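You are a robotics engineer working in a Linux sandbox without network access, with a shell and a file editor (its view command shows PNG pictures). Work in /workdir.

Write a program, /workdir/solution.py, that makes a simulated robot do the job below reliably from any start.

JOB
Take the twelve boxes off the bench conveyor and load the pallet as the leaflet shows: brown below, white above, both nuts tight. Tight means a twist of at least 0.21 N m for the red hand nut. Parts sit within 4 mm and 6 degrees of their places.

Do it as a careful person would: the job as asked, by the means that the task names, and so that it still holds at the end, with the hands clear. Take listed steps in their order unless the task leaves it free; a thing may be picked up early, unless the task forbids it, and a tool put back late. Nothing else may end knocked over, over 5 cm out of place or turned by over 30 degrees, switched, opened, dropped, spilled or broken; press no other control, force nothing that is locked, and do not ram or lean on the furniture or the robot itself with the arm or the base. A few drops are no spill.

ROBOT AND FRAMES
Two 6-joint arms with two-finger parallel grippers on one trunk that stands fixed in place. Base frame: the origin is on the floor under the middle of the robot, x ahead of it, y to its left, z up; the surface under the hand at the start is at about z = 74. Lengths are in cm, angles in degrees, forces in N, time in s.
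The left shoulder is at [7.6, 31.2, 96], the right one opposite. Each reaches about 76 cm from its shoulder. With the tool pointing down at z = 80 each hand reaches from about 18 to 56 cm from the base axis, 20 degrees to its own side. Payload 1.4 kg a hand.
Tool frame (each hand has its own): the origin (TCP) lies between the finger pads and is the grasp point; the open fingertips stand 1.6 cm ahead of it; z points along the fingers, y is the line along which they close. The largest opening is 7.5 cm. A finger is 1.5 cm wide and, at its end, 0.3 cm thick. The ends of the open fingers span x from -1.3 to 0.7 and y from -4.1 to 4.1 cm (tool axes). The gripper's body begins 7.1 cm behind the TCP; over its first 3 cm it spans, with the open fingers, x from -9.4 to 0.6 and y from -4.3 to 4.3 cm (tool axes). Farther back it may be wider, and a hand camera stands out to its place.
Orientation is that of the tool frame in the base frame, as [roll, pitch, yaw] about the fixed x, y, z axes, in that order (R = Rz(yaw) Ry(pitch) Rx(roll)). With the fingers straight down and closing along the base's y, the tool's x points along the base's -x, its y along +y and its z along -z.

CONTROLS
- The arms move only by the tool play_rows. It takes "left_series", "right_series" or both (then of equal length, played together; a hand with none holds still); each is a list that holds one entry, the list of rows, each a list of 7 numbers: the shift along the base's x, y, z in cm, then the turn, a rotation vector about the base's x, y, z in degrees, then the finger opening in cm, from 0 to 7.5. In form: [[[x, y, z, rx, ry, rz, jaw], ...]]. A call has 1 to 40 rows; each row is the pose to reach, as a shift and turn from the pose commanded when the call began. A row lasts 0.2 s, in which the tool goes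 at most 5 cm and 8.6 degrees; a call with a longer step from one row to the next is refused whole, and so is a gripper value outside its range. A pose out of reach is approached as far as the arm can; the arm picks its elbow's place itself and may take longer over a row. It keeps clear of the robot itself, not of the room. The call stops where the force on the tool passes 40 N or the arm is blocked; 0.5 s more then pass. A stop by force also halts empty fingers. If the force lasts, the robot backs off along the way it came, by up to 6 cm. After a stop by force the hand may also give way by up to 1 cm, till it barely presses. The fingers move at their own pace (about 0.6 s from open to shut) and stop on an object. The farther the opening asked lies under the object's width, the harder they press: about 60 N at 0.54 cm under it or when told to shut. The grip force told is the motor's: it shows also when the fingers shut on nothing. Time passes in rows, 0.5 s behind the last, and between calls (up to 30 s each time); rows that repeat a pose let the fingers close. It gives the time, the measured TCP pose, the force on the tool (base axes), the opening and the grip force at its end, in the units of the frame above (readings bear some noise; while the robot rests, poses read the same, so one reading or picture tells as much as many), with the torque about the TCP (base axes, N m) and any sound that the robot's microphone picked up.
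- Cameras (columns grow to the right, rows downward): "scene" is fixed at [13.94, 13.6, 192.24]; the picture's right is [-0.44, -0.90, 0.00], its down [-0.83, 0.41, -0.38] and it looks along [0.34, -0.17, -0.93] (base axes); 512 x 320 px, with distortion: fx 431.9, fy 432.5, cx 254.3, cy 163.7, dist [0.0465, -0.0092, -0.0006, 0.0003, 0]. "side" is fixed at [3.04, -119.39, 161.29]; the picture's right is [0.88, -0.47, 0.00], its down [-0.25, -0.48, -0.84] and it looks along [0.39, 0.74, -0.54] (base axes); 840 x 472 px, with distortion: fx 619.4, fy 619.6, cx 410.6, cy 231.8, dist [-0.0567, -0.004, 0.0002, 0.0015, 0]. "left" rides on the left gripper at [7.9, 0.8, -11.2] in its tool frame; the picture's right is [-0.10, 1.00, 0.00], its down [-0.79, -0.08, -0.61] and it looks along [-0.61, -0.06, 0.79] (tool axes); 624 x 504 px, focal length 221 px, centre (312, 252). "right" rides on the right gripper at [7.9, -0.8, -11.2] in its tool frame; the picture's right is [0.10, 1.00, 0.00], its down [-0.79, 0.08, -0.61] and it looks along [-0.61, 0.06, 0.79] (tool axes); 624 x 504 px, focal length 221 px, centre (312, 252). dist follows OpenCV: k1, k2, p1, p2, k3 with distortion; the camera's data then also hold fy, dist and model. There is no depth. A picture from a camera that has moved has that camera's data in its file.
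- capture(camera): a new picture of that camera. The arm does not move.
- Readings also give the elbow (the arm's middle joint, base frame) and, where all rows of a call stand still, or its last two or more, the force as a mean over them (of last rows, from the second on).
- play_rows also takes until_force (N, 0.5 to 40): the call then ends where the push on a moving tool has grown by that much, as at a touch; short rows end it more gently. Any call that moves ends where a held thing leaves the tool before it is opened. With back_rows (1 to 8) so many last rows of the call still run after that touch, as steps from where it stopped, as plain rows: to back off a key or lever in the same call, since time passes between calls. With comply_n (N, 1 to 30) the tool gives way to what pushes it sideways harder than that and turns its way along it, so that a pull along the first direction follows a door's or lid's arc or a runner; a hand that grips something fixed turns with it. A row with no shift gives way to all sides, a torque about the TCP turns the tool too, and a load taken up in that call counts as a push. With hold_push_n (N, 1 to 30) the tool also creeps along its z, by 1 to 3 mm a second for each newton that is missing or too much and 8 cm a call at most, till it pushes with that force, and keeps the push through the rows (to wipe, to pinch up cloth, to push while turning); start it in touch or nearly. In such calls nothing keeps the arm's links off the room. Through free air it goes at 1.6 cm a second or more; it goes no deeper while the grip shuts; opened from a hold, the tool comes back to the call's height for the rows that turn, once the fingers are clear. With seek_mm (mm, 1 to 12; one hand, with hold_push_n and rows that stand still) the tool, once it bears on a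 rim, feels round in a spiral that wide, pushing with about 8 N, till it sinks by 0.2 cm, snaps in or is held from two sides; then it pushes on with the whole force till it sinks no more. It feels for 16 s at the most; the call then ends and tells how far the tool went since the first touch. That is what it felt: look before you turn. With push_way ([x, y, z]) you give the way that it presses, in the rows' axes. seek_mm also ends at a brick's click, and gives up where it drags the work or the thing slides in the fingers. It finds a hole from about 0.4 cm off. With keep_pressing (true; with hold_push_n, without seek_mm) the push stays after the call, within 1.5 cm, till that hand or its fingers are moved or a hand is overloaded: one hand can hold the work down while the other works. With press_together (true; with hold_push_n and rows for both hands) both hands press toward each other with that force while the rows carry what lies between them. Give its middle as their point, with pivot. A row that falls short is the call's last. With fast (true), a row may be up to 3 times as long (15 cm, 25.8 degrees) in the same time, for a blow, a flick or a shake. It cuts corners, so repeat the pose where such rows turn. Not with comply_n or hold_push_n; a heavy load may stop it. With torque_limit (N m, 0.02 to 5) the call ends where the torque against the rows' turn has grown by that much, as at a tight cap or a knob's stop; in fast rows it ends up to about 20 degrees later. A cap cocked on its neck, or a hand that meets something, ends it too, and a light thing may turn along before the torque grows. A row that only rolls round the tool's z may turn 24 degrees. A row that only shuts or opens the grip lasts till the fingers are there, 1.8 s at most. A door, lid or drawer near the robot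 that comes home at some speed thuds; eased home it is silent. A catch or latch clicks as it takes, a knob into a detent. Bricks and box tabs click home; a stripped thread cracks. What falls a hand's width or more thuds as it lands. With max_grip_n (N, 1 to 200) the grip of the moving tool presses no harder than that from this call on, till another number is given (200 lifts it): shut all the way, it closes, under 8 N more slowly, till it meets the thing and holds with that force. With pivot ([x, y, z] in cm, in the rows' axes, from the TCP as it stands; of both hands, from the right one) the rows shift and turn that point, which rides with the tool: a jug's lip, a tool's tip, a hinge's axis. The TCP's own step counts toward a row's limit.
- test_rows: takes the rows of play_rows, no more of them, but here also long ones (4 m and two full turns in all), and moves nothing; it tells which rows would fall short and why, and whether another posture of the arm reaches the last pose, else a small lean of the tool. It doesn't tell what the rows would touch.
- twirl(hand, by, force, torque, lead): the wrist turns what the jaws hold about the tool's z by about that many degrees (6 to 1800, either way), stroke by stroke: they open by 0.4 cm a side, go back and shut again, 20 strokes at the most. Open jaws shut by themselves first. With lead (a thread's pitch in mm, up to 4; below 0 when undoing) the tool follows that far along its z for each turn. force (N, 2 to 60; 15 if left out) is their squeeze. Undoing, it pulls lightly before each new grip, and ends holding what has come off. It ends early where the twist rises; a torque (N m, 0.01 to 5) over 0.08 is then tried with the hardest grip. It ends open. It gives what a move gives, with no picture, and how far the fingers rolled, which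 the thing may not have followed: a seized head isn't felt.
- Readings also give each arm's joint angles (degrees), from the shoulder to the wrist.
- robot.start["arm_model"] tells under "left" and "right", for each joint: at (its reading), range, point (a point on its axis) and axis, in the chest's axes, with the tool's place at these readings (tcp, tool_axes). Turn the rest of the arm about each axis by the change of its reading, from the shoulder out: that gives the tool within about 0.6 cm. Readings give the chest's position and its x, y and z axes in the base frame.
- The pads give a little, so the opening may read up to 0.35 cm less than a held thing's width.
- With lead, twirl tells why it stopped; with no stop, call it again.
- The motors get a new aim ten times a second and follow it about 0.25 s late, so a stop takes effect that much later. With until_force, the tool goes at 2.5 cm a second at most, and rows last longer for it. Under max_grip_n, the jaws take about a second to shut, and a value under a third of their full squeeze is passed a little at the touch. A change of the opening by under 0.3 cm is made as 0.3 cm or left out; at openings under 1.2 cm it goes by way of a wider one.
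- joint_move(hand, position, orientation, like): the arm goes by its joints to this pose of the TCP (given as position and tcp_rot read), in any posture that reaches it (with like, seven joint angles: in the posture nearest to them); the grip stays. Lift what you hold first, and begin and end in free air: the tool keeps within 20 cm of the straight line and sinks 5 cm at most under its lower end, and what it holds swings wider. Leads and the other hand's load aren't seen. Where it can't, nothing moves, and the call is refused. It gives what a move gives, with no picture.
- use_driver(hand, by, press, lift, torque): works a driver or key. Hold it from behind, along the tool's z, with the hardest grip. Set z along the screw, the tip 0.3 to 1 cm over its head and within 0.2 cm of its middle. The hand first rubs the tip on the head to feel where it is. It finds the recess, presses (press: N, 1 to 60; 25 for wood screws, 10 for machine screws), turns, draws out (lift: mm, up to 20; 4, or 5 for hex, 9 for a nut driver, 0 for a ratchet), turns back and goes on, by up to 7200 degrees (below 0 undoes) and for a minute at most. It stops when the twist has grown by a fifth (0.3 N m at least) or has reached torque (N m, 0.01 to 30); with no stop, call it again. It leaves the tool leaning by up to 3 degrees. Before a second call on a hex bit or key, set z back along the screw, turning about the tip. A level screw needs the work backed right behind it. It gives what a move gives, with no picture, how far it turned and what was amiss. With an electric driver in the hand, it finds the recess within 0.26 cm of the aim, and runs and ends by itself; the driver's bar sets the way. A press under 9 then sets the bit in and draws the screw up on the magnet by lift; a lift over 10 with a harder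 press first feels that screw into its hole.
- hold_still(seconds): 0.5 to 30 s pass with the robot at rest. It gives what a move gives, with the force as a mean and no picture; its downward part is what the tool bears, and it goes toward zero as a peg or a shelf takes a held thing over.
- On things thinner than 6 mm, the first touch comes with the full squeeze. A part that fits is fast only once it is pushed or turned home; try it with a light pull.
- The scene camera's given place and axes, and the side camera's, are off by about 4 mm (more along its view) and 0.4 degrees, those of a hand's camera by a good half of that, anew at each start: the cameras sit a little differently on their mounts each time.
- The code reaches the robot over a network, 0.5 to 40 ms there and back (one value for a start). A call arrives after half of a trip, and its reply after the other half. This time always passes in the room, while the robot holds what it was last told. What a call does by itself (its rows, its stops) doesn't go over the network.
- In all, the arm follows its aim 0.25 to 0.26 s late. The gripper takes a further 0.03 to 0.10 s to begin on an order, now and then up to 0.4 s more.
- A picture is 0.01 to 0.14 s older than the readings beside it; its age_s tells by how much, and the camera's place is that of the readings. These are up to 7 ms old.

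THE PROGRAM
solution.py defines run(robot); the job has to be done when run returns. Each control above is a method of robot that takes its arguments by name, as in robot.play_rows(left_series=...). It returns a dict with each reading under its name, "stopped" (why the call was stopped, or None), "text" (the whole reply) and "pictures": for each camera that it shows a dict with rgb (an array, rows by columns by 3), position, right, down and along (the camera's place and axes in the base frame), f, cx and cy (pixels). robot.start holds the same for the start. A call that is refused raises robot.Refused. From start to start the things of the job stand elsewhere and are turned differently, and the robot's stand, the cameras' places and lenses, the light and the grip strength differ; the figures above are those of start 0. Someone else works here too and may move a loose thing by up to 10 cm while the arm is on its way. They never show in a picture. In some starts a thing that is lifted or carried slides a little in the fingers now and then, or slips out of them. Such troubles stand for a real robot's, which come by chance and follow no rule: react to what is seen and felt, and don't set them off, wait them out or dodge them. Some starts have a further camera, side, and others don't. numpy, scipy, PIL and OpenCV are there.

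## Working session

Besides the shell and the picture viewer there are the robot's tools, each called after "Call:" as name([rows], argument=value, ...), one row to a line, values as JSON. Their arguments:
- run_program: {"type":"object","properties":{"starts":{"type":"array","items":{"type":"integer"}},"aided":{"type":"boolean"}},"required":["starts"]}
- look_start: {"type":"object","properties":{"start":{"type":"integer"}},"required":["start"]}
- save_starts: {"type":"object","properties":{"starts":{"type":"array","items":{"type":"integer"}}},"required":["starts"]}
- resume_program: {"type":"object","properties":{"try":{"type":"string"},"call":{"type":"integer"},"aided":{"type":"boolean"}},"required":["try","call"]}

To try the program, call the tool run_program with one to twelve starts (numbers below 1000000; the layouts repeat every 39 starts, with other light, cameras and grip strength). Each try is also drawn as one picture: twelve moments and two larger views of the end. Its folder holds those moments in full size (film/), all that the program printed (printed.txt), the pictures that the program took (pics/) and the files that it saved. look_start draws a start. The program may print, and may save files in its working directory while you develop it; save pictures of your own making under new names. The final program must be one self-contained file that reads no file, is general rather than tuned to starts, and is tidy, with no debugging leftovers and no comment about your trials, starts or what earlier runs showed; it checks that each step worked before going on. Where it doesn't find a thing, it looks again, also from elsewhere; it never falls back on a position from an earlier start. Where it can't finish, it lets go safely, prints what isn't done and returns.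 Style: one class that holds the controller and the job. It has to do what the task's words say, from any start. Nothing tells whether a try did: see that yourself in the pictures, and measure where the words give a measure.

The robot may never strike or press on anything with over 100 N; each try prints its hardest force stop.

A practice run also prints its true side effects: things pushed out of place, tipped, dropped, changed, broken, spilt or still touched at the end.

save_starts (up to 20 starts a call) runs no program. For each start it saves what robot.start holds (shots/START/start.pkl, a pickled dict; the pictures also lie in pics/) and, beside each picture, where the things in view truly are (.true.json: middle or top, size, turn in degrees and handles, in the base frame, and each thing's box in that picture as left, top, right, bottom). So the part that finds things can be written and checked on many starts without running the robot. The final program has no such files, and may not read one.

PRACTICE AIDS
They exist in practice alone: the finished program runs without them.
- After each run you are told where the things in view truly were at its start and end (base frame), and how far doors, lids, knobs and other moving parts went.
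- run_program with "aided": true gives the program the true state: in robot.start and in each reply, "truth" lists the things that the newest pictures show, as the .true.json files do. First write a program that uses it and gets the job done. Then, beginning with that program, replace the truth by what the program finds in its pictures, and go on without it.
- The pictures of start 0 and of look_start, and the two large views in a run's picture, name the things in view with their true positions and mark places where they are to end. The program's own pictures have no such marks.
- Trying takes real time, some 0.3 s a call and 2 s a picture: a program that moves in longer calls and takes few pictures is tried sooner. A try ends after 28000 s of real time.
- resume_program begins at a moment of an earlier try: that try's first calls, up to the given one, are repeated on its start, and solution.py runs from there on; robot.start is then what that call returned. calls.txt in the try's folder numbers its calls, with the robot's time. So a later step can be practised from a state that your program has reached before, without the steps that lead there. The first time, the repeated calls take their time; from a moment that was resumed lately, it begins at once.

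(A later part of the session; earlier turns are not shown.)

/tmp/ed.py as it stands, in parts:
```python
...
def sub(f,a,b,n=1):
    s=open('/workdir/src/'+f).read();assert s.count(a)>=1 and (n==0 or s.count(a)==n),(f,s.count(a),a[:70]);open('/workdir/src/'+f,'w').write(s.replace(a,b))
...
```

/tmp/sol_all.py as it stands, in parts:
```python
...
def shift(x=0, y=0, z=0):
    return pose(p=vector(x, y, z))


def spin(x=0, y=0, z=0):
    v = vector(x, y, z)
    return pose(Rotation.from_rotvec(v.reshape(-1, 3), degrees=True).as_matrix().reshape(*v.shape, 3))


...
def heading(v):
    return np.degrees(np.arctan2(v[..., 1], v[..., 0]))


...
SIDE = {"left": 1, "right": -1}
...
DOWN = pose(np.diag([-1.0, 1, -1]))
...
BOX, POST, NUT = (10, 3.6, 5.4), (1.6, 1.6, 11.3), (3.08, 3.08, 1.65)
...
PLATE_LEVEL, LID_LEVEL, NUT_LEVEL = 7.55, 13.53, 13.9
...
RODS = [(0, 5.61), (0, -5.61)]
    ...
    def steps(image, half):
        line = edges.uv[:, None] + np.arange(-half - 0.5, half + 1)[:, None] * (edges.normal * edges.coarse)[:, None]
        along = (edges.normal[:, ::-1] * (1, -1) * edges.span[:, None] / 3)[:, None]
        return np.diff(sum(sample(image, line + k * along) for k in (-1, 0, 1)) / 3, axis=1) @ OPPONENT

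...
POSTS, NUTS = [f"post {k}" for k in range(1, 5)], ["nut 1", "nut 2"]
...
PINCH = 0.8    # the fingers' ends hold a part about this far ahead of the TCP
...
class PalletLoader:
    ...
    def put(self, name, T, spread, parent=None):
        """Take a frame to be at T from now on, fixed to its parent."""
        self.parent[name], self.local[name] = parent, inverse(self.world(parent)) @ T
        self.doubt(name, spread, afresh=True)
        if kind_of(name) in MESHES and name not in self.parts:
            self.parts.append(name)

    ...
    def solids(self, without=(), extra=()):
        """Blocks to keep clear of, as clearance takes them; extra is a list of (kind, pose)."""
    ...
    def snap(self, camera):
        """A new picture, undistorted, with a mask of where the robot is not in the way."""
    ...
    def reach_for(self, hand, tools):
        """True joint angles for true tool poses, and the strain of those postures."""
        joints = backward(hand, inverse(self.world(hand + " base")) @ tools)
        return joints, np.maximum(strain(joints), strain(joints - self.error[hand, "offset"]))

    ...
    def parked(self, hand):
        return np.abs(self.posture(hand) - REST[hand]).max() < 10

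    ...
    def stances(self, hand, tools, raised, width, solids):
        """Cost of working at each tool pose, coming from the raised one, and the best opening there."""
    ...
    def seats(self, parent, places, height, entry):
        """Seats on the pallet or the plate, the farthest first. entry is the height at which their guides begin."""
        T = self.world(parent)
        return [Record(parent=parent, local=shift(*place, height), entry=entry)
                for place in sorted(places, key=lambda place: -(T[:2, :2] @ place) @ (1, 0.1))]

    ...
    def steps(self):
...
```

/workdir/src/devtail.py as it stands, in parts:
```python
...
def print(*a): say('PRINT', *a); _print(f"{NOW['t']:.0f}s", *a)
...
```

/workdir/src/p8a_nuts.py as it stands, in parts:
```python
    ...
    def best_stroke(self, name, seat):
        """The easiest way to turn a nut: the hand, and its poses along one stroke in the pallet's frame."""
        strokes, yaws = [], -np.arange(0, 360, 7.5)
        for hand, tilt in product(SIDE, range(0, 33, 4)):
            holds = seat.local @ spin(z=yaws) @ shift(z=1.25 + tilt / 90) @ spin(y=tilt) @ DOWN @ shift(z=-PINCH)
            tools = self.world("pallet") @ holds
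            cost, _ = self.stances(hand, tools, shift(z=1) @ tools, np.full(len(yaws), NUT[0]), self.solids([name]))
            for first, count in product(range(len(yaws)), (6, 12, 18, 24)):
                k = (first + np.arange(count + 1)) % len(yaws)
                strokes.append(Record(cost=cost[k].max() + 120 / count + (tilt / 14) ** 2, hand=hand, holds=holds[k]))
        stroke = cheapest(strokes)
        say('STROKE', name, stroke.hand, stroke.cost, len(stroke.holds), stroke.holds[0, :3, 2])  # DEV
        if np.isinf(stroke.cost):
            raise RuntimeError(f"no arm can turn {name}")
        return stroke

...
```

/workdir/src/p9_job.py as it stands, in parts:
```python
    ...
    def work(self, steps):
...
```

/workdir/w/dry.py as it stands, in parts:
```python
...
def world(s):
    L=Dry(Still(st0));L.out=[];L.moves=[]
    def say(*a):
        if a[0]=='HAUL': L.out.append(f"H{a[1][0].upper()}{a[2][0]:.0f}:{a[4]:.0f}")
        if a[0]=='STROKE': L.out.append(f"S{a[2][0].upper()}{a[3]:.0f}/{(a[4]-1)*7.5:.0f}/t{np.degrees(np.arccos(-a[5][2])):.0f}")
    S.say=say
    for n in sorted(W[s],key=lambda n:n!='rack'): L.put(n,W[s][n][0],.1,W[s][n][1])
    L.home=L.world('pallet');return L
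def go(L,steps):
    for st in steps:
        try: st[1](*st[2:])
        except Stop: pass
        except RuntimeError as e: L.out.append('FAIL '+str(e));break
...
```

```bash
cd /workdir/src; cat p7_hands.py p8_pallet.py p9_job.py
```

```text
    # ---- finding things

    def search_views(self):
        """Pictures to search in: from above with the arms away, then from one lookout after another."""
        for hand in SIDE:
            self.park(hand)
        yield self.snap("scene")
        for hand in SIDE:
            for point in carry(self.world("bench") @ inverse(shift(*FURNITURE["bench"])), np.array(LOOKOUTS[hand])):
                with suppress(RuntimeError):
                    view = self.peer_at(hand, point)
                    yield self.snap("scene")
                    yield view

    def find(self, names):
        """Find those of these parts whose place is not known."""
        views = self.search_views()
        while missing := [name for name in names if name not in self.parts]:
            view = next(views, None)
            if view is None:
                raise RuntimeError("not found: " + ", ".join(missing))
            for name in missing:
                fit = self.search(view, name)  # DEV
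                say('  search', view.frame, name, fit, self.world(name)[:3, 2:].T.ravel() if fit else '') if len(missing) < 17 or not fit else None; continue  # DEV
                self.search(view, name)

    def examine(self, *names):
        """Take a close look at these parts, and make sure where they are."""
        point = np.mean([carry(self.world(name), hull_points(kind_of(name))).mean(0) for name in names], 0)
        hand = min(SIDE, key=lambda hand: norm(point - SHOULDER[hand]))
        self.confirm(self.peer_at(hand, point), *names)

    def take_stock(self):
        """Check from above that the loose parts are where the model has them, and find the others."""
        loose = [name for name in MOVABLE if name not in self.stowed]
        for name, fit in self.track(next(self.search_views())).items():
            if name in loose and fit < FAIR:
                self.forget(name)
        lost = [name for name in loose if name not in self.parts]
        self.find(lost)
        for name in lost:
            self.examine(name)

    def look(self, hand):
        """Correct the model by a picture of a hand's camera. If nothing fits, the arm's errors are to blame."""
        def in_line(verdicts):
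            fits = [fit > FAIR for name, fit in verdicts.items() if self.parent[name] in (None, "rack")]
            return len(fits) < 3 or np.mean(fits) > 0.5

        view, before = self.snap(hand), self.remembered()
        view.verdicts = self.track(view)
        if not in_line(view.verdicts):
            self.recall(before)
            self.doubt((hand, "offset"), np.array(JOINT_ERRORS["offset"]) / 2)
            view.verdicts = self.track(view)
            say('  REALIGN', in_line(view.verdicts))  # DEV
            if not in_line(view.verdicts):
                self.recall(before)
                raise RuntimeError(f"the {hand} camera does not see what it should")
        return view

    def confirm(self, view, *names):
        """Make sure by a hand camera's picture where these parts are."""
        hand = self.parent[view.frame]
        say('  look', {n: np.round([view.fit[n][0], view.verdicts.get(n, -1)], 2).tolist() for n in names if n in view.fit}, 'bad', [n for n in view.verdicts if view.verdicts[n] < FAIR])  # DEV
        for name in names:
            fit, needed = view.verdicts.get(name, GOOD), FAIR
            T = self.world(name)  # DEV
            if self.parent[name] == hand:
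                slides = self.random.normal(size=(14, 6)) * SLID * np.linspace(0, 3, 14)[:, None] ** 0.5
                poses, needed = self.world(hand) @ moved(np.eye(4), slides) @ self.local[name], POOR
                if fit < CLEAR:
                    fit = self.best_fit(view, name, poses, SLID, hand, max(FAIR, fit + 0.12)) or fit
            elif name in self.parent.values():
                needed = POOR
            elif fit < CLEAR:
                fit = self.search(view, name) or fit
            say('  REFIT', name, fit, difference(T, self.world(name))) if fit != view.verdicts.get(name, GOOD) else None  # DEV
            if fit < needed * 0.8 ** self.misses[name]:    # what keeps turning up again is just hard to see
                self.misses[name] += 1
                if needed == FAIR:
                    self.forget(name)
                raise RuntimeError(f"{name} is not where it was")

    # ---- picking and placing

    def close_on(self, hand, name, width, force):
        """Shut the fingers, wait till they press steadily, and make sure that they have met something."""
        reply = self.play(hand, self.posture(hand), jaw=0, hold=2, max_grip_n=force)
        for _ in range(8):
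            before = self.opening[hand]
            if reply[hand + "_gripper_force"] > 20 and before < width + 0.03:
                break
            reply = self.robot.hold_still(seconds=0.6)
            self.take_reply(reply, [])
            if reply[hand + "_gripper_force"] > 15 and self.opening[hand] > before - 0.03:
                break
        say('  closed', self.opening[hand], reply[hand + "_gripper_force"])  # DEV
        if self.opening[hand] < width - 0.6:
            raise RuntimeError(f"the fingers missed {name}")

    def let_go(self, hand, opening):
        """Ease off, open the fingers and draw them clear."""
        self.glide(hand, self.world(hand), free=False)
        self.trim[hand] = self.trim[hand].clip(-0.3, 0.3)
        self.glide(hand, self.world(hand), jaw=opening, hold=1, free=False)
        name = self.load(hand)
        if name:
            self.put(name, self.world(name), SET_DOWN)
        self.glide(hand, backed(self.world(hand), HOVER), pace=1.2, hold=1)

    def come_over(self, hand, name, approach, opening):
        """Hover over a part and look. Tells whether the part lies as it did when the approach was planned."""
        self.park(OTHER[hand])
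        planned = self.world(name) @ approach
        self.travel(hand, backed(planned, HOVER), opening)
        self.doubt(name, JOSTLED)
        self.confirm(self.look(hand), name)
        return norm(difference(planned, self.world(name) @ approach) * (1, 1, 1, 0.15, 0.15, 0.15)) < 1

    def reach_down(self, hand, target):
        """Lower the hovering hand, and make sure that nothing was in its way."""
        self.glide(hand, backed(target, HOVER - 0.5), target)
        say('  at grip', difference(target, self.world(hand)))  # DEV
        if norm(difference(target, self.world(hand))[:3]) > 0.3:
            self.glide(hand, target)
        if norm(difference(target, self.world(hand))[:3]) > 0.7:
            raise RuntimeError(f"something is in the way of the {hand} fingers")

    def pick(self, move):
        """Take up the part over which the hand hovers, and see how it sits in the fingers."""
        hand, name = move.hand, move.name
        target = self.world(name) @ move.approach
        self.reach_down(hand, target)
        self.close_on(hand, name, move.width, GRIP_FORCE[kind_of(name)])
        as_it_stood = inverse(self.world(hand)) @ self.world(name)
        # Closing squares the part with the fingers and centres it between them.
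        miss = difference(np.eye(4), inverse(target) @ self.world(hand)) * (1, 0, 1, 0, 1, 0)
        self.put(name, self.world(hand) @ inverse(move.grip @ moved(np.eye(4), miss)), IN_GRIP, hand)
        self.glide(hand, backed(target, HOVER), hold=1)
        if self.opening[hand] > move.width + 0.3:
            self.put(name, self.world(hand) @ as_it_stood, STRAYED, hand)
        was = self.local[name]  # DEV
        self.confirm(self.look(hand), name)
        say('  lifted', self.opening[hand], 'in hand', difference(was, self.local[name]), 'trim', self.trim[hand])  # DEV

    def place(self, hand, name, seat):
        held = Record(tools=inverse(self.local[name])[None], width=np.array([self.opening[hand]]))
        (cost,), (turn,), (opening,) = self.place_costs(hand, name, held, seat)
        if np.isinf(cost):
            raise RuntimeError(f"{name} cannot be placed as it is held")
        say('  place', cost, difference(np.eye(4), turn), opening)  # DEV

        def aim(height, x=0, y=0):
            return shift(x, y, height) @ self.world(seat.parent) @ seat.local @ turn @ inverse(self.local[name])

        def offset():
            return difference(self.world(seat.parent) @ seat.local @ turn, self.world(name))

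        self.travel(hand, aim(seat.entry + 1.5))
        for attempt in range(6):
            self.doubt(name, np.array(SLID) / 2)
            was = self.local[name]  # DEV
            self.confirm(self.look(hand), name, *["pallet"] * bool(seat.parent))
            say('  hover', offset(), 'slid', difference(was, self.local[name]))  # DEV
            if seat.entry:
                self.settle(hand, aim(seat.entry + 0.6), 0.25 if name in BOXES else 0.15)
                say('  settled', offset())  # DEV
            self.glide(hand, aim(seat.entry - 1), pace=0.5, free=False)
            say('  down', offset())  # DEV
            if offset()[2] > max(0.15, seat.entry - 0.4) and seat.entry:
                angles = np.arange(14) + self.random.uniform(0, 7)
                radii = np.r_[np.linspace(0.15, 0.5, 13), 0]
                self.glide(hand, *aim(seat.entry - 1, radii * np.cos(angles), radii * np.sin(angles)), free=False)
                say('  wiggled', offset())  # DEV
            if offset()[2] < max(0.15, seat.entry - 0.4) or not seat.entry:
                break
            self.glide(hand, aim(seat.entry + 0.8), hold=1)
            self.doubt(seat.parent, JOSTLED)
        else:
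            raise RuntimeError(f"{name} does not go in")
        if seat.entry > POCKET_DEPTH:
            self.glide(hand, aim(-1), free=False)
            say('  home', offset())  # DEV
        self.let_go(hand, opening)
        if seat.parent:
            self.doubt(seat.parent, JOSTLED)
        self.put(name, self.world(seat.parent) @ seat.local, SET_DOWN, seat.parent)
        self.confirm(self.look(hand), name)

    def sits(self, name, seat):
        """Whether a part is seen to be in a seat."""
        T = self.world(name)
        off = difference(nearest(self.world(seat.parent) @ seat.local @ symmetries(kind_of(name)), T), T)
        self.off = off if norm(off[:3]) < 3 else getattr(self, 'off', None)  # DEV
        if name in NUTS:
            return norm(off[:2]) < 0.6 and -THREAD_RUN - 0.5 < off[2] < 0.5 and norm(off[3:5]) < 12
        return norm(off[:2]) < 0.36 and -0.5 < off[2] < 0.25 and norm(off[3:]) < 5

    # ---- getting out of trouble

    def put_down(self, hand):
        """Set what a hand holds on a free spot nearby."""
        name = self.load(hand)
        tools = self.free_spots(name, self.world(name)) @ inverse(self.local[name])
        cost, opening = self.stances(hand, tools, shift(z=HOVER) @ tools, np.full(len(tools), self.opening[hand]),
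                                     self.solids([name]))
        if not np.isfinite(cost).any():
            raise RuntimeError(f"there is no room to put {name} down")
        k = (cost + norm(tools[:, :3, 3] - self.world(hand)[:3, 3], axis=1) / 5).argmin()
        self.travel(hand, shift(z=HOVER) @ tools[k])
        self.glide(hand, shift(z=-1) @ tools[k], pace=0.5, free=False)
        self.let_go(hand, opening[k])
        self.doubt(name, STRAYED)

    def withdraw(self, hand):
        """Get a hand out of whatever it was doing, empty it and park it."""
        self.trim[hand] = np.zeros(6)
        if self.load(hand) and self.opening[hand] < EMPTY:
            self.forget(self.load(hand))
        if not self.load(hand) and not self.jaw[hand]:
            self.let_go(hand, self.opening[hand] + 1)
        for _ in range(4):
            if self.gaps(hand, self.posture(hand), self.opening[hand], self.solids([hand])) < 2:
                with suppress(RuntimeError):
                    self.glide(hand, shift(z=3) @ self.world(hand))
        if self.load(hand):
            self.put_down(hand)
        self.park(hand)

    def stand_clear(self):
        self.take_reply(self.robot.hold_still(seconds=1), [])
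        for hand in SIDE:
            if not self.parked(hand):
                self.withdraw(hand)


    # ---- shifting the pallet

    def haul(self, holds, costs, width, motion):
        """Slide the pallet. holds are tool poses on it; the fingers pinch a width there, or else push."""
        T, others, options = self.world("pallet"), self.solids(["pallet"]), []
        ends, overshot = (moved(T, share * motion) @ holds for share in (1, 1 + 1.5 / norm(motion[:3]).clip(1)))
        for hand in SIDE:
            cost, opening = self.stances(hand, T @ holds, backed(T @ holds, HOVER), width + 0 * costs, self.solids())
            cost += costs + self.stances(hand, ends, overshot, width + 0 * costs, others)[0]
            options.append((cost.min(), hand, holds[cost.argmin()], opening[cost.argmin()]))
        cost, hand, hold, opening = min(options)
        say('HAUL', hand, motion, 'cost', cost, hold[:3, 3], hold[:3, 2], hold[:3, 1], opening)  # DEV
        if np.isinf(cost):
            raise RuntimeError("no arm can get at the pallet")
        if not self.come_over(hand, "pallet", hold, opening if width else 0):
            return
        T = self.world("pallet")
        self.reach_down(hand, T @ hold)
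        if width:
            self.close_on(hand, "pallet", width, GRIP_FORCE["pallet"])
        self.doubt("pallet", HAULED)
        for share in np.linspace(0.1, 1.2, 12).clip(0, 1):    # each step makes up for what the joints gave
            before = self.world(hand)
            self.glide(hand, moved(T, share * motion) @ hold, pace=2)
            self.local["pallet"] = shift(*difference(before, self.world(hand))[:2]) @ self.local["pallet"]
            say('  haul', share, difference(moved(T, share * motion) @ hold, self.world(hand)), 'trim', self.trim[hand], self.opening[hand])  # DEV
        self.trim[hand] = np.zeros(6)
        self.let_go(hand, opening)
        self.take_stock()
        say('  hauled', difference(T, self.world("pallet")))  # DEV

    def draw_up_pallet(self):
        """Draw the empty pallet up by a corner socket, if its far side is hard to reach."""
        holds = np.array([shift(*socket, DECK + 0.7) @ spin(z=yaw) @ spin(x=pitch) @ spin(y=tilt) @ FINGERTIPS_DOWN
                          for socket, yaw, pitch, tilt in product(SOCKETS, (0, 180), range(-36, 37, 4), (-8, 0, 8))])
        motions = np.array([(-x, 0, 0, 0, 0, turn) for x in np.arange(0, 14, 0.5) for turn in (0, -4, 4, -9, 9)])
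        for _ in range(6):
            T = self.world("pallet")
            goals = moved(T, motions)
            gaps = clearance(carry(goals, hull_points("pallet")), 0, self.solids(["pallet", "bench"] + NUTS))
            beyond = carry(goals, np.c_[SOCKETS, np.zeros(4)])[..., 0].max(1) - EASY_REACH
            askew = (np.abs(difference(self.home, goals)[:, 5]) - 10).clip(0)
            cost = beyond.clip(0) + 0.5 * askew + np.abs(motions) @ np.full(6, 0.15) + 1.2 * motions.any(1)
            k = np.where(gaps >= min(gaps[0], 1.5), cost, np.inf).argmin()
            if k == 0:
                return
            lane = [("pallet", shift(0, y) @ P) for P in (T, shift(-3) @ goals[k]) for y in (-2, 2)]
            in_the_way = [name for name in NUTS
                          if clearance(self.world(name)[None, :3, 3], NUT[0] / 2, self.solids(self.parts, lane)) < 0.5]
            if in_the_way:
                self.carry_out(self.move_aside(in_the_way[0], keep_clear=lane))
            else:
                self.haul(holds, 40 * (1 + holds[:, 2, 2]), 2.6, motions[k])

    def push_back_pallet(self):
        """Push the loaded pallet back to where it stood, low down in the middle of its front."""
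        spots = [(-9, 0, 1.2), (-8.4, -2.4, 3.6), (-8.4, 2.4, 3.6)]    # the runner's end; the boxes above the rack
        holds = np.array([spin(z=side) @ shift(*spot) @ spin(z=yaw) @ spin(y=-lean) @ spin(z=roll) @ FINGERTIPS_DOWN
                          for side, spot, yaw, lean, roll in
                          product((-90, 90), spots, range(-30, 31, 15), range(30, 61, 5), (-90, -70, 70, 90))])
        for _ in range(6):
            T = self.world("pallet")
            way = difference(T, self.home) * (1, 1, 0, 0, 0, 0)
            if norm(way) < 3 or way[0] < 0.7 * norm(way):
                return
            off_centre = np.cross((holds @ shift(z=FINGER[0][0]))[:, :3, 3] @ T[:3, :3].T, way[:3])[:, 2] / norm(way)
            self.haul(holds, 1.5 * np.abs(off_centre) - 12 * holds[:, 2, 2], 0, way * min(1 + 1 / norm(way), 8 / norm(way)))
        raise RuntimeError("the pallet does not slide back")

    # ---- the job

    def survey(self):
        """Find everything on the bench, and learn the arms' errors from pictures of it."""
        if "rack" not in self.parts:
            self.put("bench", shift(50, 0, BENCH_TOP + ROD_TOP + 1), 0.1)    # stay above whatever may stand there
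            for hand in SIDE:
                self.park(hand)
            self.put("bench", shift(54, -18, BENCH_TOP), 0.1)
            self.find(["rack"])
        self.find(MOVABLE)
        for hand in SIDE:
            for point in carry(self.world("rack"), np.array(LOOKOUTS[hand][:2])):
                self.peer_at(hand, point)
        view = next(self.search_views())
        drawing = self.draw(view)
        loose = np.append(np.isin(self.parts, MOVABLE), False)[drawing.owner][drawing.ids[::2, ::2]]
        self.home, self.backdrop = self.world("pallet"), view.rgb * (view.clear & ~loose)[..., None]

    def seats(self, parent, places, height, entry):
        """Seats on the pallet or the plate, the farthest first. entry is the height at which their guides begin."""
        T = self.world(parent)
        return [Record(parent=parent, local=shift(*place, height), entry=entry)
                for place in sorted(places, key=lambda place: -(T[:2, :2] @ place) @ (1, 0.1))]

    def carry_out(self, move):
        """Make a planned move, unless a closer look shows that the part lies otherwise."""
        if np.isinf(move.cost):
            raise RuntimeError("a part is in the way and cannot be moved")
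        say('MOVE', move.hand, move.name, self.world(move.name)[:2, 3], '->', move.seat.parent, move.seat.local[:2, 3], 'cost', move.cost, 'grip', move.grip[:3, 3], move.grip[:3, 2], 'pitch', norm(difference(move.grip, move.approach)[3:]), 'open', move.opening)  # DEV
        if self.come_over(move.hand, move.name, move.approach, move.opening) and not self.sits(move.name, move.seat):
            self.pick(move)
            self.place(move.hand, move.name, move.seat)
            say('  sits', self.sits(move.name, move.seat), self.off)  # DEV

    def stow(self, names, *where):
        """Carry out a step of the leaflet: bring these parts into their seats, and look them over."""
        checked = False
        for _ in range(3 * len(names) + 6):
            seats = self.seats(*where)
            sitting = np.array([[self.sits(name, seat) for seat in seats] for name in names])
            loose = [name for name, row in zip(names, sitting) if not row.any()]
            if loose:
                on_pallet = [name for name in loose if self.over_pallet(name)]
                self.carry_out(self.next_move(on_pallet or loose, seats[sitting.any(0).argmin()]))
            elif not checked:
                for name in names:
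                    self.put(name, self.world(name), SET_DOWN, seats[0].parent)
                self.examine(*names)
            else:
                self.stowed += names
                return
            checked = not loose
        raise RuntimeError(f"a {kind_of(names[0])} part does not stay in its seat")

    def over_pallet(self, name):
        points = carry(inverse(self.world("pallet")) @ self.world(name), hull_points(kind_of(name)))
        return (np.abs(points[:, :2]) < np.array(SIZE["pallet"][:2]) / 2).all(1).any()

    def persist(self, step, *arguments):
        """Carry out a step. After trouble, stand clear, look at everything and go on. Tells whether it worked."""
        for attempt in range(8):
            try:
                if attempt:
                    self.stand_clear()
                if attempt and self.home is not None:
                    self.take_stock()
                step(*arguments)
                return True
            except (RuntimeError, self.robot.Refused) as trouble:
                print("Trouble:", trouble)
        return False

    def steps(self):
        return [("survey the bench", self.survey),
                ("bring the pallet within reach", self.draw_up_pallet),
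                ("load the brown boxes", self.stow, BOXES[:6], "pallet", POCKETS, DECK, POCKET_DEPTH),
                ("lay the plate on", self.stow, ["plate"], "pallet", [(0, 0)], PLATE_LEVEL, ROD_TOP - PLATE_LEVEL),
                ("load the white boxes", self.stow, BOXES[6:], "plate", POCKETS, SIZE["plate"][2], POCKET_DEPTH),
                ("set the corner posts", self.stow, POSTS, "pallet", SOCKETS, DECK, SOCKET_DEPTH),
                ("lay the lid on", self.stow, ["lid"], "pallet", [(0, 0)], LID_LEVEL, ROD_TOP - LID_LEVEL),
                ("put the nuts on", self.stow, NUTS, "pallet", RODS, NUT_LEVEL + THREAD_RUN, NUT[2] - THREAD_RUN),
                ("tighten the first nut", self.tighten, RODS[0]),
                ("tighten the second nut", self.tighten, RODS[1]),
                ("put the pallet back", self.push_back_pallet),
                ("clear the hands", self.stand_clear)]

    def work(self, steps):
        while steps and self.persist(*steps[0][1:]):
            say('DONE', steps[0][0])  # DEV
            del steps[0]
        if steps:
            print("Not done:", "; ".join(step[0] for step in steps))
            with suppress(RuntimeError, self.robot.Refused):
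                self.stand_clear()


def run(robot):
    loader = PalletLoader(robot)
    loader.work(loader.steps())
```

```bash
cd /workdir/src; cat devtail.py x2.py x3.py x4.py _res.py | cut -c1-220; cd ../w; cat dry.py; cat mkres.py; cat dev.py; cat ed.py; cat lg
```

```text
import pickle as _pk, time as _time, copy as _copy, traceback as _tb
np.set_printoptions(precision=2, suppress=True, linewidth=200)
LOG, TXT, NOW = [], [], dict(t=0, n=0, reply=None)
def say(*a): TXT.append(f"{NOW['t']:.0f} #{NOW['n']} " + ' '.join(str(np.round(x, 2)) if isinstance(x, (float, np.ndarray)) else str(x) for x in a))
_print = print
def print(*a): say('PRINT', *a); _print(f"{NOW['t']:.0f}s", *a)
class Spy:
    def __init__(s, robot): s.r, s.start, s.Refused = robot, robot.start, robot.Refused; NOW['reply'] = robot.start; NOW['t'] = robot.start.get('time', 0)
    def __getattr__(s, name):
        def call(**kw):
            r = getattr(s.r, name)(**kw); NOW['n'] += 1
            if name == 'capture':
                st = {k: _copy.deepcopy(v) for k, v in vars(s.owner).items() if k != 'robot'}
                p = dict(r['pictures'][kw['camera']]); p['rgb'] = cv2.imencode('.png', p['rgb'][:340])[1]
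                LOG.append(dict(kind='pic', cam=kw['camera'], pic=p, state=st, truth=r.get('truth'), t=NOW['t'], n=NOW['n']))
            else:
                NOW['t'], NOW['reply'] = r['time'], r
                LOG.append(dict(kind='move', name=name, kw=kw, reply={k: v for k, v in r.items() if k != 'pictures'}, t=NOW['t'], n=NOW['n']))
                extra = [l for l in r['text'].split('\n') if not l.startswith(('time', 'left_', 'right_', 'chest')) and 'joints allow' not in l]
                if extra: say('ROBOT', extra)
            return r
        return call
def dev_run(robot, job):
    spy = Spy(robot); L = spy.owner = PalletLoader(spy); t0 = _time.time()
    try: job(L)
    except Exception as e: print(repr(e), [(f.name, f.lineno) for f in _tb.extract_tb(e.__traceback__)][2:])
    _print('wall', round(_time.time() - t0), 'cpu', round(_time.process_time()))
    open('log.txt', 'w').write('\n'.join(TXT) + '\n'); _pk.dump(LOG, open('log.pkl', 'wb'))
def run(robot): dev_run(robot, job)
def job(L):
    L.work(L.steps()); L.snap('scene')
def job(L):
    seat = L.seats("pallet", RODS, 13.83, 1.72)[1]
    hand, name = 'right', 'nut 2'
    S = L.world(seat.parent) @ seat.local
    def rep(tag):
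        r = NOW['reply']
        say(tag, 'lag', difference(L.reading[hand], L.command[hand])[5], 'T', np.array(r[hand + '_torque']), L.opening[hand], r[hand + '_gripper_force'])
    yaw0 = heading(L.world(hand)[:3, 0])
    tool = lambda a, dz=0: pose(p=S[:3, 3]) @ shift(z=.2 + 0.3 + 1.62 + dz) @ spin(z=yaw0 + 180 - a) @ DOWN
    for k in range(2):
        L.settle(hand, tool(0), .15)
        L.play(hand, L.posture(hand), jaw=0, hold=7, max_grip_n=200); rep('shut')
        for a in range(8, 177, 8):
            L.play(hand, [L.nearly(hand, tool(a - 4)), L.nearly(hand, tool(a))], hold=1)
            d = difference(tool(a), L.world(hand)); rep(f'{a} {np.round(d, 1)}')
            if norm(d[:2]) > .9 or d[5] > 9: break
        L.glide(hand, L.world(hand), free=False, hold=1)
        L.glide(hand, L.world(hand), jaw=5, free=False, hold=3)
        L.play(hand, [L.nearly(hand, tool(b)) for b in np.linspace(a, 0, 23)], hold=1); L.snap(hand)
def job(L):
    hand = 'right'; rnd = np.random.default_rng(1); out = []
    L.put("bench", shift(50, 0, 90), 0.1); L.park('left')
    q = rnd.uniform(JOINT_MIN, JOINT_MAX, (200000, 6)); T = forward(hand, q)
    ok = (T[:, 2, 3] > 75) & (T[:, 2, 3] < 92) & (T[:, 0, 3] > 17) & (T[:, 2, 2] < -.5) & (q[:, 2] > 115) & (np.abs(q[:, 0]) < 85)
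    q, T = q[ok][:3000], T[ok][:3000]
    g = clearance(*L.arm_spheres(hand, q, 5), L.solids(L.parts)); k = np.flatnonzero((g > -1.5) & ((g < 5) | (q[:, 2] > 140)))[:450]
    for i in k:
        r = L.robot.r.test_rows(right_series=[[difference(L.command[hand], T[i]).tolist() + [5]]])
        out.append((q[i], g[i], r['text']))
    _pk.dump(out, open('tests.pkl', 'wb'))

def resume(L):
    import base64,zlib
    st=_pk.loads(zlib.decompress(base64.b85decode('c-o}71zc2J*FHS7AR#E-C6Xcy0*9^<De3O+mKYI92}u<R5fM;Ax;b<!CEbI7(j$Tc4DcUrp8I*9`+fhfpWpZG`Rz03+Gm}0uC?~s{RlhFlL_)y3Q4^chwEkOX5;Rf8h69Z*VQAC?-KHvdpKG<yV$12T{Abgw{^4ivh;EHGPg!
    if st.get('backdrop') is not None: st['backdrop']=cv2.imdecode(st['backdrop'],1).astype(np.float32)
    L.__dict__.update(st);NOW['n']=512
def job(L):
    seat = L.seats("pallet", RODS, 13.83, 1.72)[1]
    hand, name = 'right', 'nut 2'
    S = L.world(seat.parent) @ seat.local
    def rep(tag):
        r = NOW['reply']
        say(tag, 'lag', difference(L.reading[hand], L.command[hand])[5], 'T', np.array(r[hand + '_torque']), L.opening[hand], r[hand + '_gripper_force'])
    yaw0 = heading(L.world(hand)[:3, 0])
    tool = lambda a, dz=0: pose(p=S[:3, 3]) @ shift(z=.2 + 0.3 + 1.62 + dz) @ spin(z=yaw0 + 180 - a) @ DOWN
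    for k in range(2):
        L.settle(hand, tool(0), .15)
        L.play(hand, L.posture(hand), jaw=0, hold=7, max_grip_n=200); rep('shut')
        for a in range(8, 177, 8):
            L.play(hand, [L.nearly(hand, tool(a - 4)), L.nearly(hand, tool(a))], hold=1)
            d = difference(tool(a), L.world(hand)); rep(f'{a} {np.round(d, 1)}')
            if norm(d[:2]) > .9 or d[5] > 9: break
        L.glide(hand, L.world(hand), free=False, hold=1)
        L.glide(hand, L.world(hand), jaw=5, free=False, hold=3)
        L.play(hand, [L.nearly(hand, tool(b)) for b in np.linspace(a, 0, 23)], hold=1); L.snap(hand)

def run(robot): dev_run(robot, lambda L:(resume(L),job(L)))
# plan the whole job for layouts without the robot
from dev import *
W=pickle.load(open('/workdir/w/worlds.pkl','rb'));st0=pickle.load(open('/workdir/shots/0/start.pkl','rb'))
class Stop(Exception): pass
class Dry(PalletLoader):
    def carry_out(L,m):
        if np.isinf(m.cost): raise RuntimeError('inf')
        L.out.append(f"{m.name[0]}{m.name[-1]}{'' if m.seat.parent else '~'}{m.hand[0].upper()}{m.cost:.0f}");L.put(m.name,L.world(m.seat.parent)@m.seat.local,.1,m.seat.parent);L.moves.append(m)
    def examine(L,*a): pass
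    def come_over(L,*a): raise Stop
    def haul(L,holds,costs,width,motion):
        try: super().haul(holds,costs,width,motion)
        except Stop: L.local['pallet']=moved(L.local['pallet'],motion)
def world(s):
    L=Dry(Still(st0));L.out=[];L.moves=[]
    def say(*a):
        if a[0]=='HAUL': L.out.append(f"H{a[1][0].upper()}{a[2][0]:.0f}:{a[4]:.0f}")
        if a[0]=='STROKE': L.out.append(f"S{a[2][0].upper()}{a[3]:.0f}/{(a[4]-1)*7.5:.0f}/t{np.degrees(np.arccos(-a[5][2])):.0f}")
    S.say=say
    for n in sorted(W[s],key=lambda n:n!='rack'): L.put(n,W[s][n][0],.1,W[s][n][1])
    L.home=L.world('pallet');return L
def go(L,steps):
    for st in steps:
        try: st[1](*st[2:])
        except Stop: pass
        except RuntimeError as e: L.out.append('FAIL '+str(e));break
if __name__=='__main__':
    for s in map(int,sys.argv[1:]):
        L=world(s);t=time.time();go(L,L.steps()[1:-1]);print(s,*L.out,f'({time.time()-t:.0f}s)',flush=True)
# mkres.py RUN n experiment.py : build a solution that starts from the model state at picture n of RUN
from dev import *
import base64,zlib,os
d,n,x=sys.argv[1],int(sys.argv[2]),sys.argv[3]
e=[e for e in shots(d) if e['n']==n][0];st=dict(e['state'])
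if st.get('backdrop') is not None: st['backdrop']=cv2.imencode('.jpg',st['backdrop'].clip(0,255).astype(np.uint8),[cv2.IMWRITE_JPEG_QUALITY,97])[1]
C=st.pop('covariance');w,V=np.linalg.eigh(C);st['root']=np.linalg.cholesky(V*w.clip(1e-9)@V.T).astype(np.float32)
blob=base64.b85encode(zlib.compress(pickle.dumps(st),9)).decode()
open('/workdir/src/_res.py','w').write(f'''
def resume(L):
    import base64,zlib
    st=_pk.loads(zlib.decompress(base64.b85decode({blob!r})));R=st.pop('root').astype(float);st['covariance']=R@R.T
    if st.get('backdrop') is not None: st['backdrop']=cv2.imdecode(st['backdrop'],1).astype(np.float32)
    L.__dict__.update(st);NOW['n']={n}
'''+open('/workdir/src/'+x).read()+'\ndef run(robot): dev_run(robot, lambda L:(resume(L),job(L)))\n')
os.system('/workdir/src/build.sh _res.py; ls -la /workdir/solution.py')
import sys,glob,pickle,time,json,types
import numpy as np,cv2
np.set_printoptions(precision=2,suppress=True,linewidth=200)
from view import sheet,zoom,pics,load
S=types.ModuleType('sol')
open('/tmp/sol_all.py','w').write(''.join(open(f).read() for f in sorted(glob.glob('/workdir/src/p[0-9]*.py'))))
exec(compile(open('/tmp/sol_all.py').read(),'/tmp/sol_all.py','exec'),S.__dict__)
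globals().update({k:v for k,v in S.__dict__.items() if not k.startswith('__')})
class Still:
    class Refused(Exception): pass
    def __init__(s,start): s.start=start;s.pics=start.get('pictures')
    def capture(s,camera): return dict(pictures=s.pics)
def truth(s): return list({(t['name'],tuple(t['centre'])):t for f in glob.glob(f'/workdir/shots/{s}/pics/000_*.true.json') for t in json.load(open(f))['things']}.values())
def overlay(view,k=1.5,gamma=.7):
    im=(255*(cv2.resize(view.rgb,None,fx=k,fy=k,interpolation=cv2.INTER_CUBIC).clip(0,255)/255)**gamma).astype(np.uint8)
    m=cv2.resize(view.clear.astype(np.uint8),None,fx=k,fy=k);im[cv2.morphologyEx(m,cv2.MORPH_GRADIENT,np.ones((2,2)))>0]=(0,0,255)
    for n,(c,a,col,uv,w) in getattr(view,'fit',{}).items():
        for p,x in zip(uv,w): cv2.circle(im,tuple(np.rint((p*k+(k-1)/2)*16).astype(int).tolist()),12,(0,255,0) if x>.4 else (255,0,255),-1,cv2.LINE_AA,4)
    return im
def fits(v): return ' '.join(f"{n.replace(' box ','').replace(' ','')}:{c}/{a:.2f}/{col:.2f}".replace('0.','.') for n,(c,a,col,_,_) in getattr(v,'fit',{}).items())
def runlog(d): return pickle.load(open(glob.glob(f'/workdir/runs/{d}/log.pkl')[0],'rb'))
def shots(d): return [e for e in runlog(d) if e['kind']=='pic']
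def picture(e): return {e['cam']:dict(e['pic'],rgb=cv2.imdecode(e['pic']['rgb'],1))}
def restore(e):
    import copy
    L=PalletLoader.__new__(PalletLoader);L.__dict__.update(dict(backdrop=None,misses=Counter(),balked=[])|copy.deepcopy(e["state"]));L.robot=Still(dict(pictures=picture(e)));return L
import re
def sub(f,a,b,n=1):
    s=open('/workdir/src/'+f).read();assert s.count(a)>=1 and (n==0 or s.count(a)==n),(f,s.count(a),a[:70]);open('/workdir/src/'+f,'w').write(s.replace(a,b))
def fn(f,name,new):
    "replace function/method `name` in file f"
    s=open('/workdir/src/'+f).read();m=re.search(r'^( *)def '+name+r'\(',s,re.M);assert m,name
    ind=m.group(1);e=re.search(r'\n\n+(?= {0,%d}[^ \n])'%len(ind),s[m.start():])
    end=m.start()+e.start() if e else len(s.rstrip('\n'))
    open('/workdir/src/'+f,'w').write(s[:m.start()]+new.strip('\n')+s[end:] if new else s[:m.start()]+s[end:].lstrip('\n'))
#!/bin/sh
# lg RUN [n]: tail of log
sed 's/brown box /b/g; s/white box /w/g; s/\.0,/,/g; s/   */ /g; s/\[ /[/g; s/ \]/]/g; s/\([[ -]\)0\./\1./g' /workdir/runs/$1/log.txt | cut -c1-${3:-190} | tail -${2:-8}
```

```bash
cd /workdir/w; cat > t30.py <<'E'
from dry import *
def loaded(s):
    L=world(s);go(L,L.steps()[1:2])
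    for st in L.steps()[2:8]:
        for n,seat in zip(st[2],L.seats(*st[3:])): L.put(n,L.world(seat.parent)@seat.local,.1,seat.parent)
    return L
if __name__=='__main__':
  for s in map(int,sys.argv[1:]):
    L=loaded(s);print(s,L.world('pallet')[:2,3],heading(L.world('pallet')[:3,0]))
    for rod in RODS:
        seat=shift(*rod,NUT_LEVEL);name=min(NUTS, key=lambda nut: norm((L.world(nut) - L.world("pallet") @ seat)[:3, 3]))
        print(rod,(L.world('pallet')@seat)[:3,3])
        yaws=-np.arange(0,360,15)
        for hand in ['right']:
          for tilt in (0,8,16,24,32,40):
            tools=L.world('pallet')@seat @ spin(z=yaws) @ shift(z=1.25 + tilt / 90) @ spin(y=tilt) @ DOWN @ shift(z=-PINCH)
            j,eff=L.reach_for(hand,tools)
            cost,_=L.stances(hand,tools,shift(z=1)@tools,np.full(len(yaws),NUT[0]),L.solids([name]))
            print(tilt,' '.join('  .' if np.isinf(e) else '  x' if np.isinf(c) else f'{c:3.0f}' for e,c in zip(eff,cost)))
E
python t30.py 4
```

```text
4 [ 45.34 -15.33] -84.99201980414384
(0, 5.61) [ 50.94 -14.85  87.88]
0   4   6   .   .   .   .   .   .   .   .   4   4   6   .   .   .   .   .   .   .   .   .   x   4
8   3   4   .   .   .   .   .   .   .   6   3   4   .   .   .   .   .   .   .   .   .   .   .   4
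16   3   3   .   .   .   .   .   .   .   6   3   4   .   .   .   .   .   .   .   .   .   .   .   5
24   2   3   .   .   .   .   .   .   .  13   8   5   .   .   .   .   .   .   .   .   .   .   .   x
32   2   3   .   .   .   .   .   .   .   x   x   x   .   .   .   .   .   .   .   .   .   .   .   .
40   x   x   .   .   .   .   .   .   .   x   x   .   .   .   .   .   .   .   .   .   .   .   .   .
(0, -5.61) [ 39.76 -15.83  87.89]
0   3   .   .   .   .   .   .   .   .   4   3   3   3   3   3   3   3   3   3   3   3   3   3   3
8   3   5   .   .   .   .   .   .   .   3   3   3   3   3   3   3   3   3   3   3   3   3   3   3
16   2   3   .   .   .   .   .   .   .   3   2   2   2   3   5   .   .   .   .   x   5   4   3   2
24   2   2   .   .   .   .   .   .   .   2   2   2   2   x   .   .   .   .   .   .   .  14   8   3
32   2   2   .   .   .   .   .   .   .   2   2   2   3   .   .   .   .   .   .   .   .   .   x   3
40   x   x   .   .   .   .   .   .   .   2   x   x   .   .   .   .   .   .   .   .   .   .   x   x
```

```bash
cd /workdir/w; sed -i 's/for tilt in (0,8,16,24,32,40)/for tilt in (0,-8,-16,-24,-32,-40)/; s|1.25 + tilt / 90|1.25 + abs(tilt) / 120|; s/for rod in RODS:/for rod in RODS:\n        if (L.world("pallet")@shift(*rod))[0,3]<L.world("pallet")[0,3]: continue/' t30.py; python t30.py 4 10 26 0 3
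```

```text
4 [ 45.34 -15.33] -84.99201980414384
(0, 5.61) [ 50.94 -14.85  87.88]
0   4   6   .   .   .   .   .   .   .   .   4   4   6   .   .   .   .   .   .   .   .   .   x   4
-8   5   .   .   .   .   .   .   .   .   .   5   4   4   4   4   4   4   4   4   4   4   4   4   4
-16   .   .   .   .   .   .   .   .   .   .   .   5   4   4   3   3   3   3   3   3   3   3   4   5
-24   .   .   .   .   .   .   .   .   .   .   .   x   4   3   3   3   3   3   3   3   3   3   3   5
-32   .   .   .   .   .   .   .   .   .   .   .   .   3   3   3   3   3   3   3   3   3   3   3   x
-40   .   .   .   .   .   .   .   .   .   .   .   .   3   2   2   2   2   2   2   2   2   2   3   .
10 [ 48.19 -15.35] -84.96738139493937
(0, 5.61) [ 53.77 -14.86  87.94]
0   x   7   .   .   .   .   .   .   .   .   x   .   .   .   .   .   .   .   .   .   .   .   .   .
-8   .   .   .   .   .   .   .   .   .   .   .   .   .   .   .   .   .   .   .   .   .   .   .   .
-16   .   .   .   .   .   .   .   .   .   .   .   .   x   5   4   4   4   4   4   4   4   4   x   .
-24   .   .   .   .   .   .   .   .   .   .   .   .   6   4   3   3   3   3   3   3   3   3   4   .
-32   .   .   .   .   .   .   .   .   .   .   .   .   4   3   3   3   3   3   3   3   3   3   3   .
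-40   .   .   .   .   .   .   .   .   .   .   .   .   4   3   2   2   2   2   2   2   2   2   3   .
26 [50.99 -5.85] -88.94171947653183
(0, 5.61) [56.6  -5.74 87.92]
0   .   .   .   .   .   .   .   .   .   .   .   .   .   .   .   .   .   .   .   .   .   .   .   .
-8   .   .   .   .   .   .   .   .   .   .   .   .   .   .   .   .   .   .   .   .   .   .   .   .
-16   .   .   .   .   .   .   .   .   .   .   .   .   .   .   .   .   .   .   .   .   .   .   .   .
-24   .   .   .   .   .   .   .   .   .   .   .   .   .   .   .   .   x   x   .   .   .   .   .   .
-32   .   .   .   .   .   .   .   .   .   .   .   .   .   .   3   3   3   3   3   3   .   .   .   .
-40   .   .   .   .   .   .   .   .   .   .   .   .   .   3   2   2   2   2   2   3   3   .   .   .
0 [49.89 -7.18] -85.97841212704355
(0, 5.61) [55.48 -6.8  87.94]
0   .   .   .   .   .   .   .   .   .   .   .   .   .   .   .   .   .   .   .   .   .   .   .   .
-8   .   .   .   .   .   .   .   .   .   .   .   .   .   .   .   .   .   .   .   .   .   .   .   .
-16   .   .   .   .   .   .   .   .   .   .   .   .   .   .   .   .   .   .   .   .   .   .   .   .
-24   .   .   .   .   .   .   .   .   .   .   .   .   .   .   x   4   4   4   4   x   .   .   .   .
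-32   .   .   .   .   .   .   .   .   .   .   .   .   .   4   3   3   3   3   3   3   3   .   .   .
-40   .   .   .   .   .   .   .   .   .   .   .   .   .   3   2   2   2   2   2   2   3   x   .   .
3 [51.55 -7.73] 103.11440644976187
(0, -5.61) [57.   -6.47 87.9 ]
0   .   .   .   .   .   .   .   .   .   .   .   .   .   .   .   .   .   .   .   .   .   .   .   .
-8   .   .   .   .   .   .   .   .   .   .   .   .   .   .   .   .   .   .   .   .   .   .   .   .
-16   .   .   .   .   .   .   .   .   .   .   .   .   .   .   .   .   .   .   .   .   .   .   .   .
-24   .   .   .   .   .   x   .   .   .   .   .   .   .   .   .   .   .   .   .   .   .   .   .   .
-32   .   .   x   3   3   3   3   3   4   .   .   .   .   .   .   .   .   .   .   .   .   .   .   .
-40   .   .   3   2   2   2   2   2   3   3   .   .   .   .   .   .   .   .   .   .   .   .   .   .
```

```bash
cd /workdir/w; python - <<'E'
from ed import *
sub('p8a_nuts.py','range(0, 33, 4)','range(-40, 1, 4)')
sub('p8a_nuts.py','1.25 + tilt / 90','1.25 - tilt / 120')
E
cat > t31.py <<'E'
from t30 import *
for s in map(int,sys.argv[1:]):
    try: L=loaded(s)
    except Exception as e: print(s,e);continue
    go(L,L.steps()[8:-1]);print(s,L.world('pallet')[:2,3],*L.out,flush=True)
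E
(python t31.py $(seq 0 19) > o1.txt & python t31.py $(seq 20 38) > o2.txt; wait); cat o1.txt o2.txt
```

```text
0 [57.89 -7.18] HR-9:3 SR18/90/t28 SR9/180/t4 HL8:13
1 [ 48.5  -24.52] SR12/180/t8 SR8/180/t0
2 [ 58.56 -15.42] n1~R12 n2~R12 HR-9:2 SR16/90/t24 SR8/180/t4 HR8:13
3 [57.05 -7.73] HR-4:2 SR9/180/t8 SR20/90/t36 HR6:10
4 [ 45.34 -15.33] SR10/180/t8 SR8/180/t0
5 [ 47.78 -13.41] SR14/135/t24 SR8/180/t0
6 [46.36 -6.07] SR16/135/t32 SR8/180/t4
7 [ 58.8  -15.01] n2~R11 HR-8:3 SR17/90/t24 SR8/180/t4 HR8:12
8 [ 50.78 -12.22] n1~R10 HR-4:2 SR12/135/t16 SR8/180/t0 HR5:13
9 [ 45.04 -18.31] SR9/180/t8 SR8/180/t0
10 [ 54.69 -15.35] n2~R13 HR-6:2 SR13/135/t20 SR8/180/t0 HR6:12
11 [56.66 -4.59] n2~R14 HR-8:3 SR19/90/t32 SR9/180/t4 HL8:13
12 [55.06 -8.09] n1~R12 n2~R10 HR-6:2 SR17/90/t24 SR8/180/t4 HR7:13
13 [ 58.57 -13.68] n1~R10 n2~R11 HR-9:3 SR17/90/t24 SR8/180/t4 HR8:13
14 [57.72 -9.63] n1~R15 n2~R12 HR-6:3 SR18/90/t28 SR9/180/t4 HR7:13
15 [54.49 -4.46] n2~R12 HR-4:3 SR19/90/t32 SR9/180/t8 HL6:13
16 [ 56.36 -20.13] FAIL inf SR20/90/t36 SR9/180/t8
17 [55.79 -8.96] n1~R10 HR-6:3 SR17/90/t24 SR8/180/t4 HR7:13
18 [ 54.13 -18.78] HR-4:2 SR13/135/t20 SR8/180/t0 HR5:13
19 [ 58.54 -20.24] n1~R9 n2~R10 HR-10:2 SR15/135/t28 SR8/180/t0 HR8:13
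20 [44.66 -8.32] SR12/135/t16 SR8/180/t0
21 [ 50.4  -17.74] HR-2:2 SR8/180/t0 SR15/135/t28
22 [ 48.29 -10.23] n1~R11 HR-2:2 SR16/90/t24 SR8/180/t4
23 [ 54.25 -22.93] n2~R10 HR-6:2 SR10/180/t8 SR8/180/t0 HR7:12
24 [ 51.63 -16.98] HR-4:2 SR10/180/t8 SR8/180/t0 HR5:11
25 [ 53.35 -10.39] HR-4:2 SR16/135/t32 SR8/180/t4 HR4:13
26 [58.99 -5.85] n1~R12 n2~R11 HR-10:3 SR20/90/t36 SR9/180/t8 HL8:13
27 [44.53 -9.47] SR12/135/t16 SR8/180/t0
28 [ 47.12 -19.17] SR10/180/t8 SR8/180/t0
29 [ 49.19 -15.59] n2~R18 HR-2:2 SR14/135/t24 SR8/180/t0
30 [ 55.11 -24.06] n1~R13 n2~R11 HR-6:2 SR11/180/t8 SR8/180/t0 HR7:13
31 [ 51.   -19.35] HR-3:2 SR10/180/t8 SR8/180/t0 HR4:11
32 [ 47.48 -13.62] HR-2:2 SR13/135/t20 SR8/180/t0
33 [ 55.69 -24.97] n1~R10 n2~R11 HR-8:2 SR10/180/t8 SR8/180/t0 HR8:13
34 [ 55.59 -15.01] n1~R12 n2~R11 HR-8:2 SR12/135/t16 SR8/180/t0 HR8:12
35 [ 56.05 -19.35] n2~R22 HR-6:2 SR13/135/t20 SR8/180/t0 HR7:13
36 [ 42.91 -23.47] SR9/180/t4 SR8/180/t0
37 [ 53.08 -11.21] n1~R11 HR-4:2 SR16/90/t20 SR8/180/t4 HR4:13
38 [ 58.68 -17.47] n1~R11 HR-8:2 SR16/90/t24 SR8/180/t4 HR8:13
```

```bash
cd /workdir/w; python - <<'E'
from ed import *
sub('p9_job.py','''                print("Trouble:", trouble)
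''','''                print("Trouble:", trouble)
                self.balked += [self.world(hand) for hand in SIDE if not self.parked(hand)]
''')
E
cat > ../src/x3.py <<'E'
def job(L):
    L.work(L.steps()[7:]); L.snap('scene')
E
./lg 016_start4 6; sed -n '404,412p' ../runs/016_start4/calls.txt | cut -c1-150; python mkres.py 016_start4 408 x3.py
```

```text
714 #402 look {'lid': [260, .58]} bad []
714 #402 sits True [-.04 -.02 .15 .11 -.15 -.09]
719 #404 look {'lid': [357, .68]} bad ['plate', 'w1']
719 #404 DONE lay the lid on
719 #404 DONE put the pallet back
726 #407 DONE clear the hands
404 719.1 s capture
405 721.1 s hold_still
406 725.4 s play_rows
407 726.2 s joint_move
408 726.2 s capture
1826 ../solution.py
-rw-r--r-- 1 agent agent 311049 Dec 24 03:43 /workdir/solution.py
```

Call:
resume_program(try="016_start4", call=407, aided=true)

```text
start 4: the program ran to its end; ended at 1228 s after 315 calls; force stops 0; side effects: none; picture: runs/022_start4/film.png
truly, at the start (base frame, cm): transit pallet middle [45.4, -15.4, 81.8], turned -85.0 degrees; brown coupon box middle [23.1, 23.7, 81.7], turned -92.0 degrees; white coupon box middle [29.3, 22.9, 81.7], turned -93.0 degrees; white coupon box middle [35.1, 23.1, 81.7], turned -89.0 degrees; brown coupon box middle [41.9, 23.0, 81.7], turned -97.0 degrees; white coupon box middle [47.9, 23.1, 81.7], turned -89.0 degrees; brown coupon box middle [54.3, 22.8, 81.7], turned -91.0 degrees; white coupon box middle [22.6, 11.7, 81.7], turned -88.0 degrees; brown coupon box middle [28.7, 11.2, 81.7], turned -89.0 degrees; brown coupon box middle [35.0, 10.8, 81.7], turned -93.0 degrees; white coupon box middle [42.2, 10.8, 81.7], turned -97.0 degrees; brown coupon box middle [47.9,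 11.2, 81.7], turned -90.0 degrees; white coupon box middle [53.4, 11.2, 81.7], turned -93.0 degrees; layer plate middle [28.0, -50.1, 75.8], turned -87.0 degrees; corner post middle [24.0, -2.7, 80.2], turned -90.0 degrees; corner post middle [24.0, -7.9, 80.2], turned -90.0 degrees
truly, at the end (base frame, cm): transit pallet middle [45.4, -15.3, 81.8], turned -85.0 degrees; brown coupon box middle [39.4, -9.6, 78.9], turned -85.0 degrees; white coupon box middle [39.3, -9.5, 84.7], turned -85.0 degrees; white coupon box middle [51.5, -20.9, 84.7], turned -85.0 degrees; brown coupon box middle [40.4, -22.0, 78.9], turned -85.0 degrees; white coupon box middle [40.2, -21.8, 84.7], turned -85.0 degrees; brown coupon box middle [51.6, -20.8, 78.9], turned -85.0 degrees; brown coupon box middle [46.0, -21.4, 78.9], turned -85.0 degrees; white coupon box middle [46.0, -21.4, 84.7], turned -85.0 degrees; layer plate middle [45.3, -15.2, 83.4], turned -85.0 degrees; corner post middle [50.9, -1.9, 81.8], turned -85.0 degrees; corner post middle [39.9, -28.7, 81.9], turned -175.0 degrees; corner post middle [37.7, -3.0, 81.9], turned -85.0 degrees; corner post middle [53.1, -27.6, 81.8], turned -175.0 degrees; top plate middle [45.4, -15.2, 89.0], turned 95.0 degrees; red hand nut middle [39.8, -15.8, 89.6], turned -107.0 degrees
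993s Trouble: nut 2 sticks above the lid
1026s Trouble: nut 2 sticks above the lid
1060s Trouble: nut 2 sticks above the lid
1094s Trouble: nut 2 sticks above the lid
1125s Trouble: nut 2 sticks above the lid
1156s Trouble: nut 2 sticks above the lid
1187s Trouble: nut 2 sticks above the lid
1218s Trouble: nut 2 sticks above the lid
1218s Not done: tighten the first nut; tighten the second nut; put the pallet back; clear the hands
wall 877 cpu 31
```

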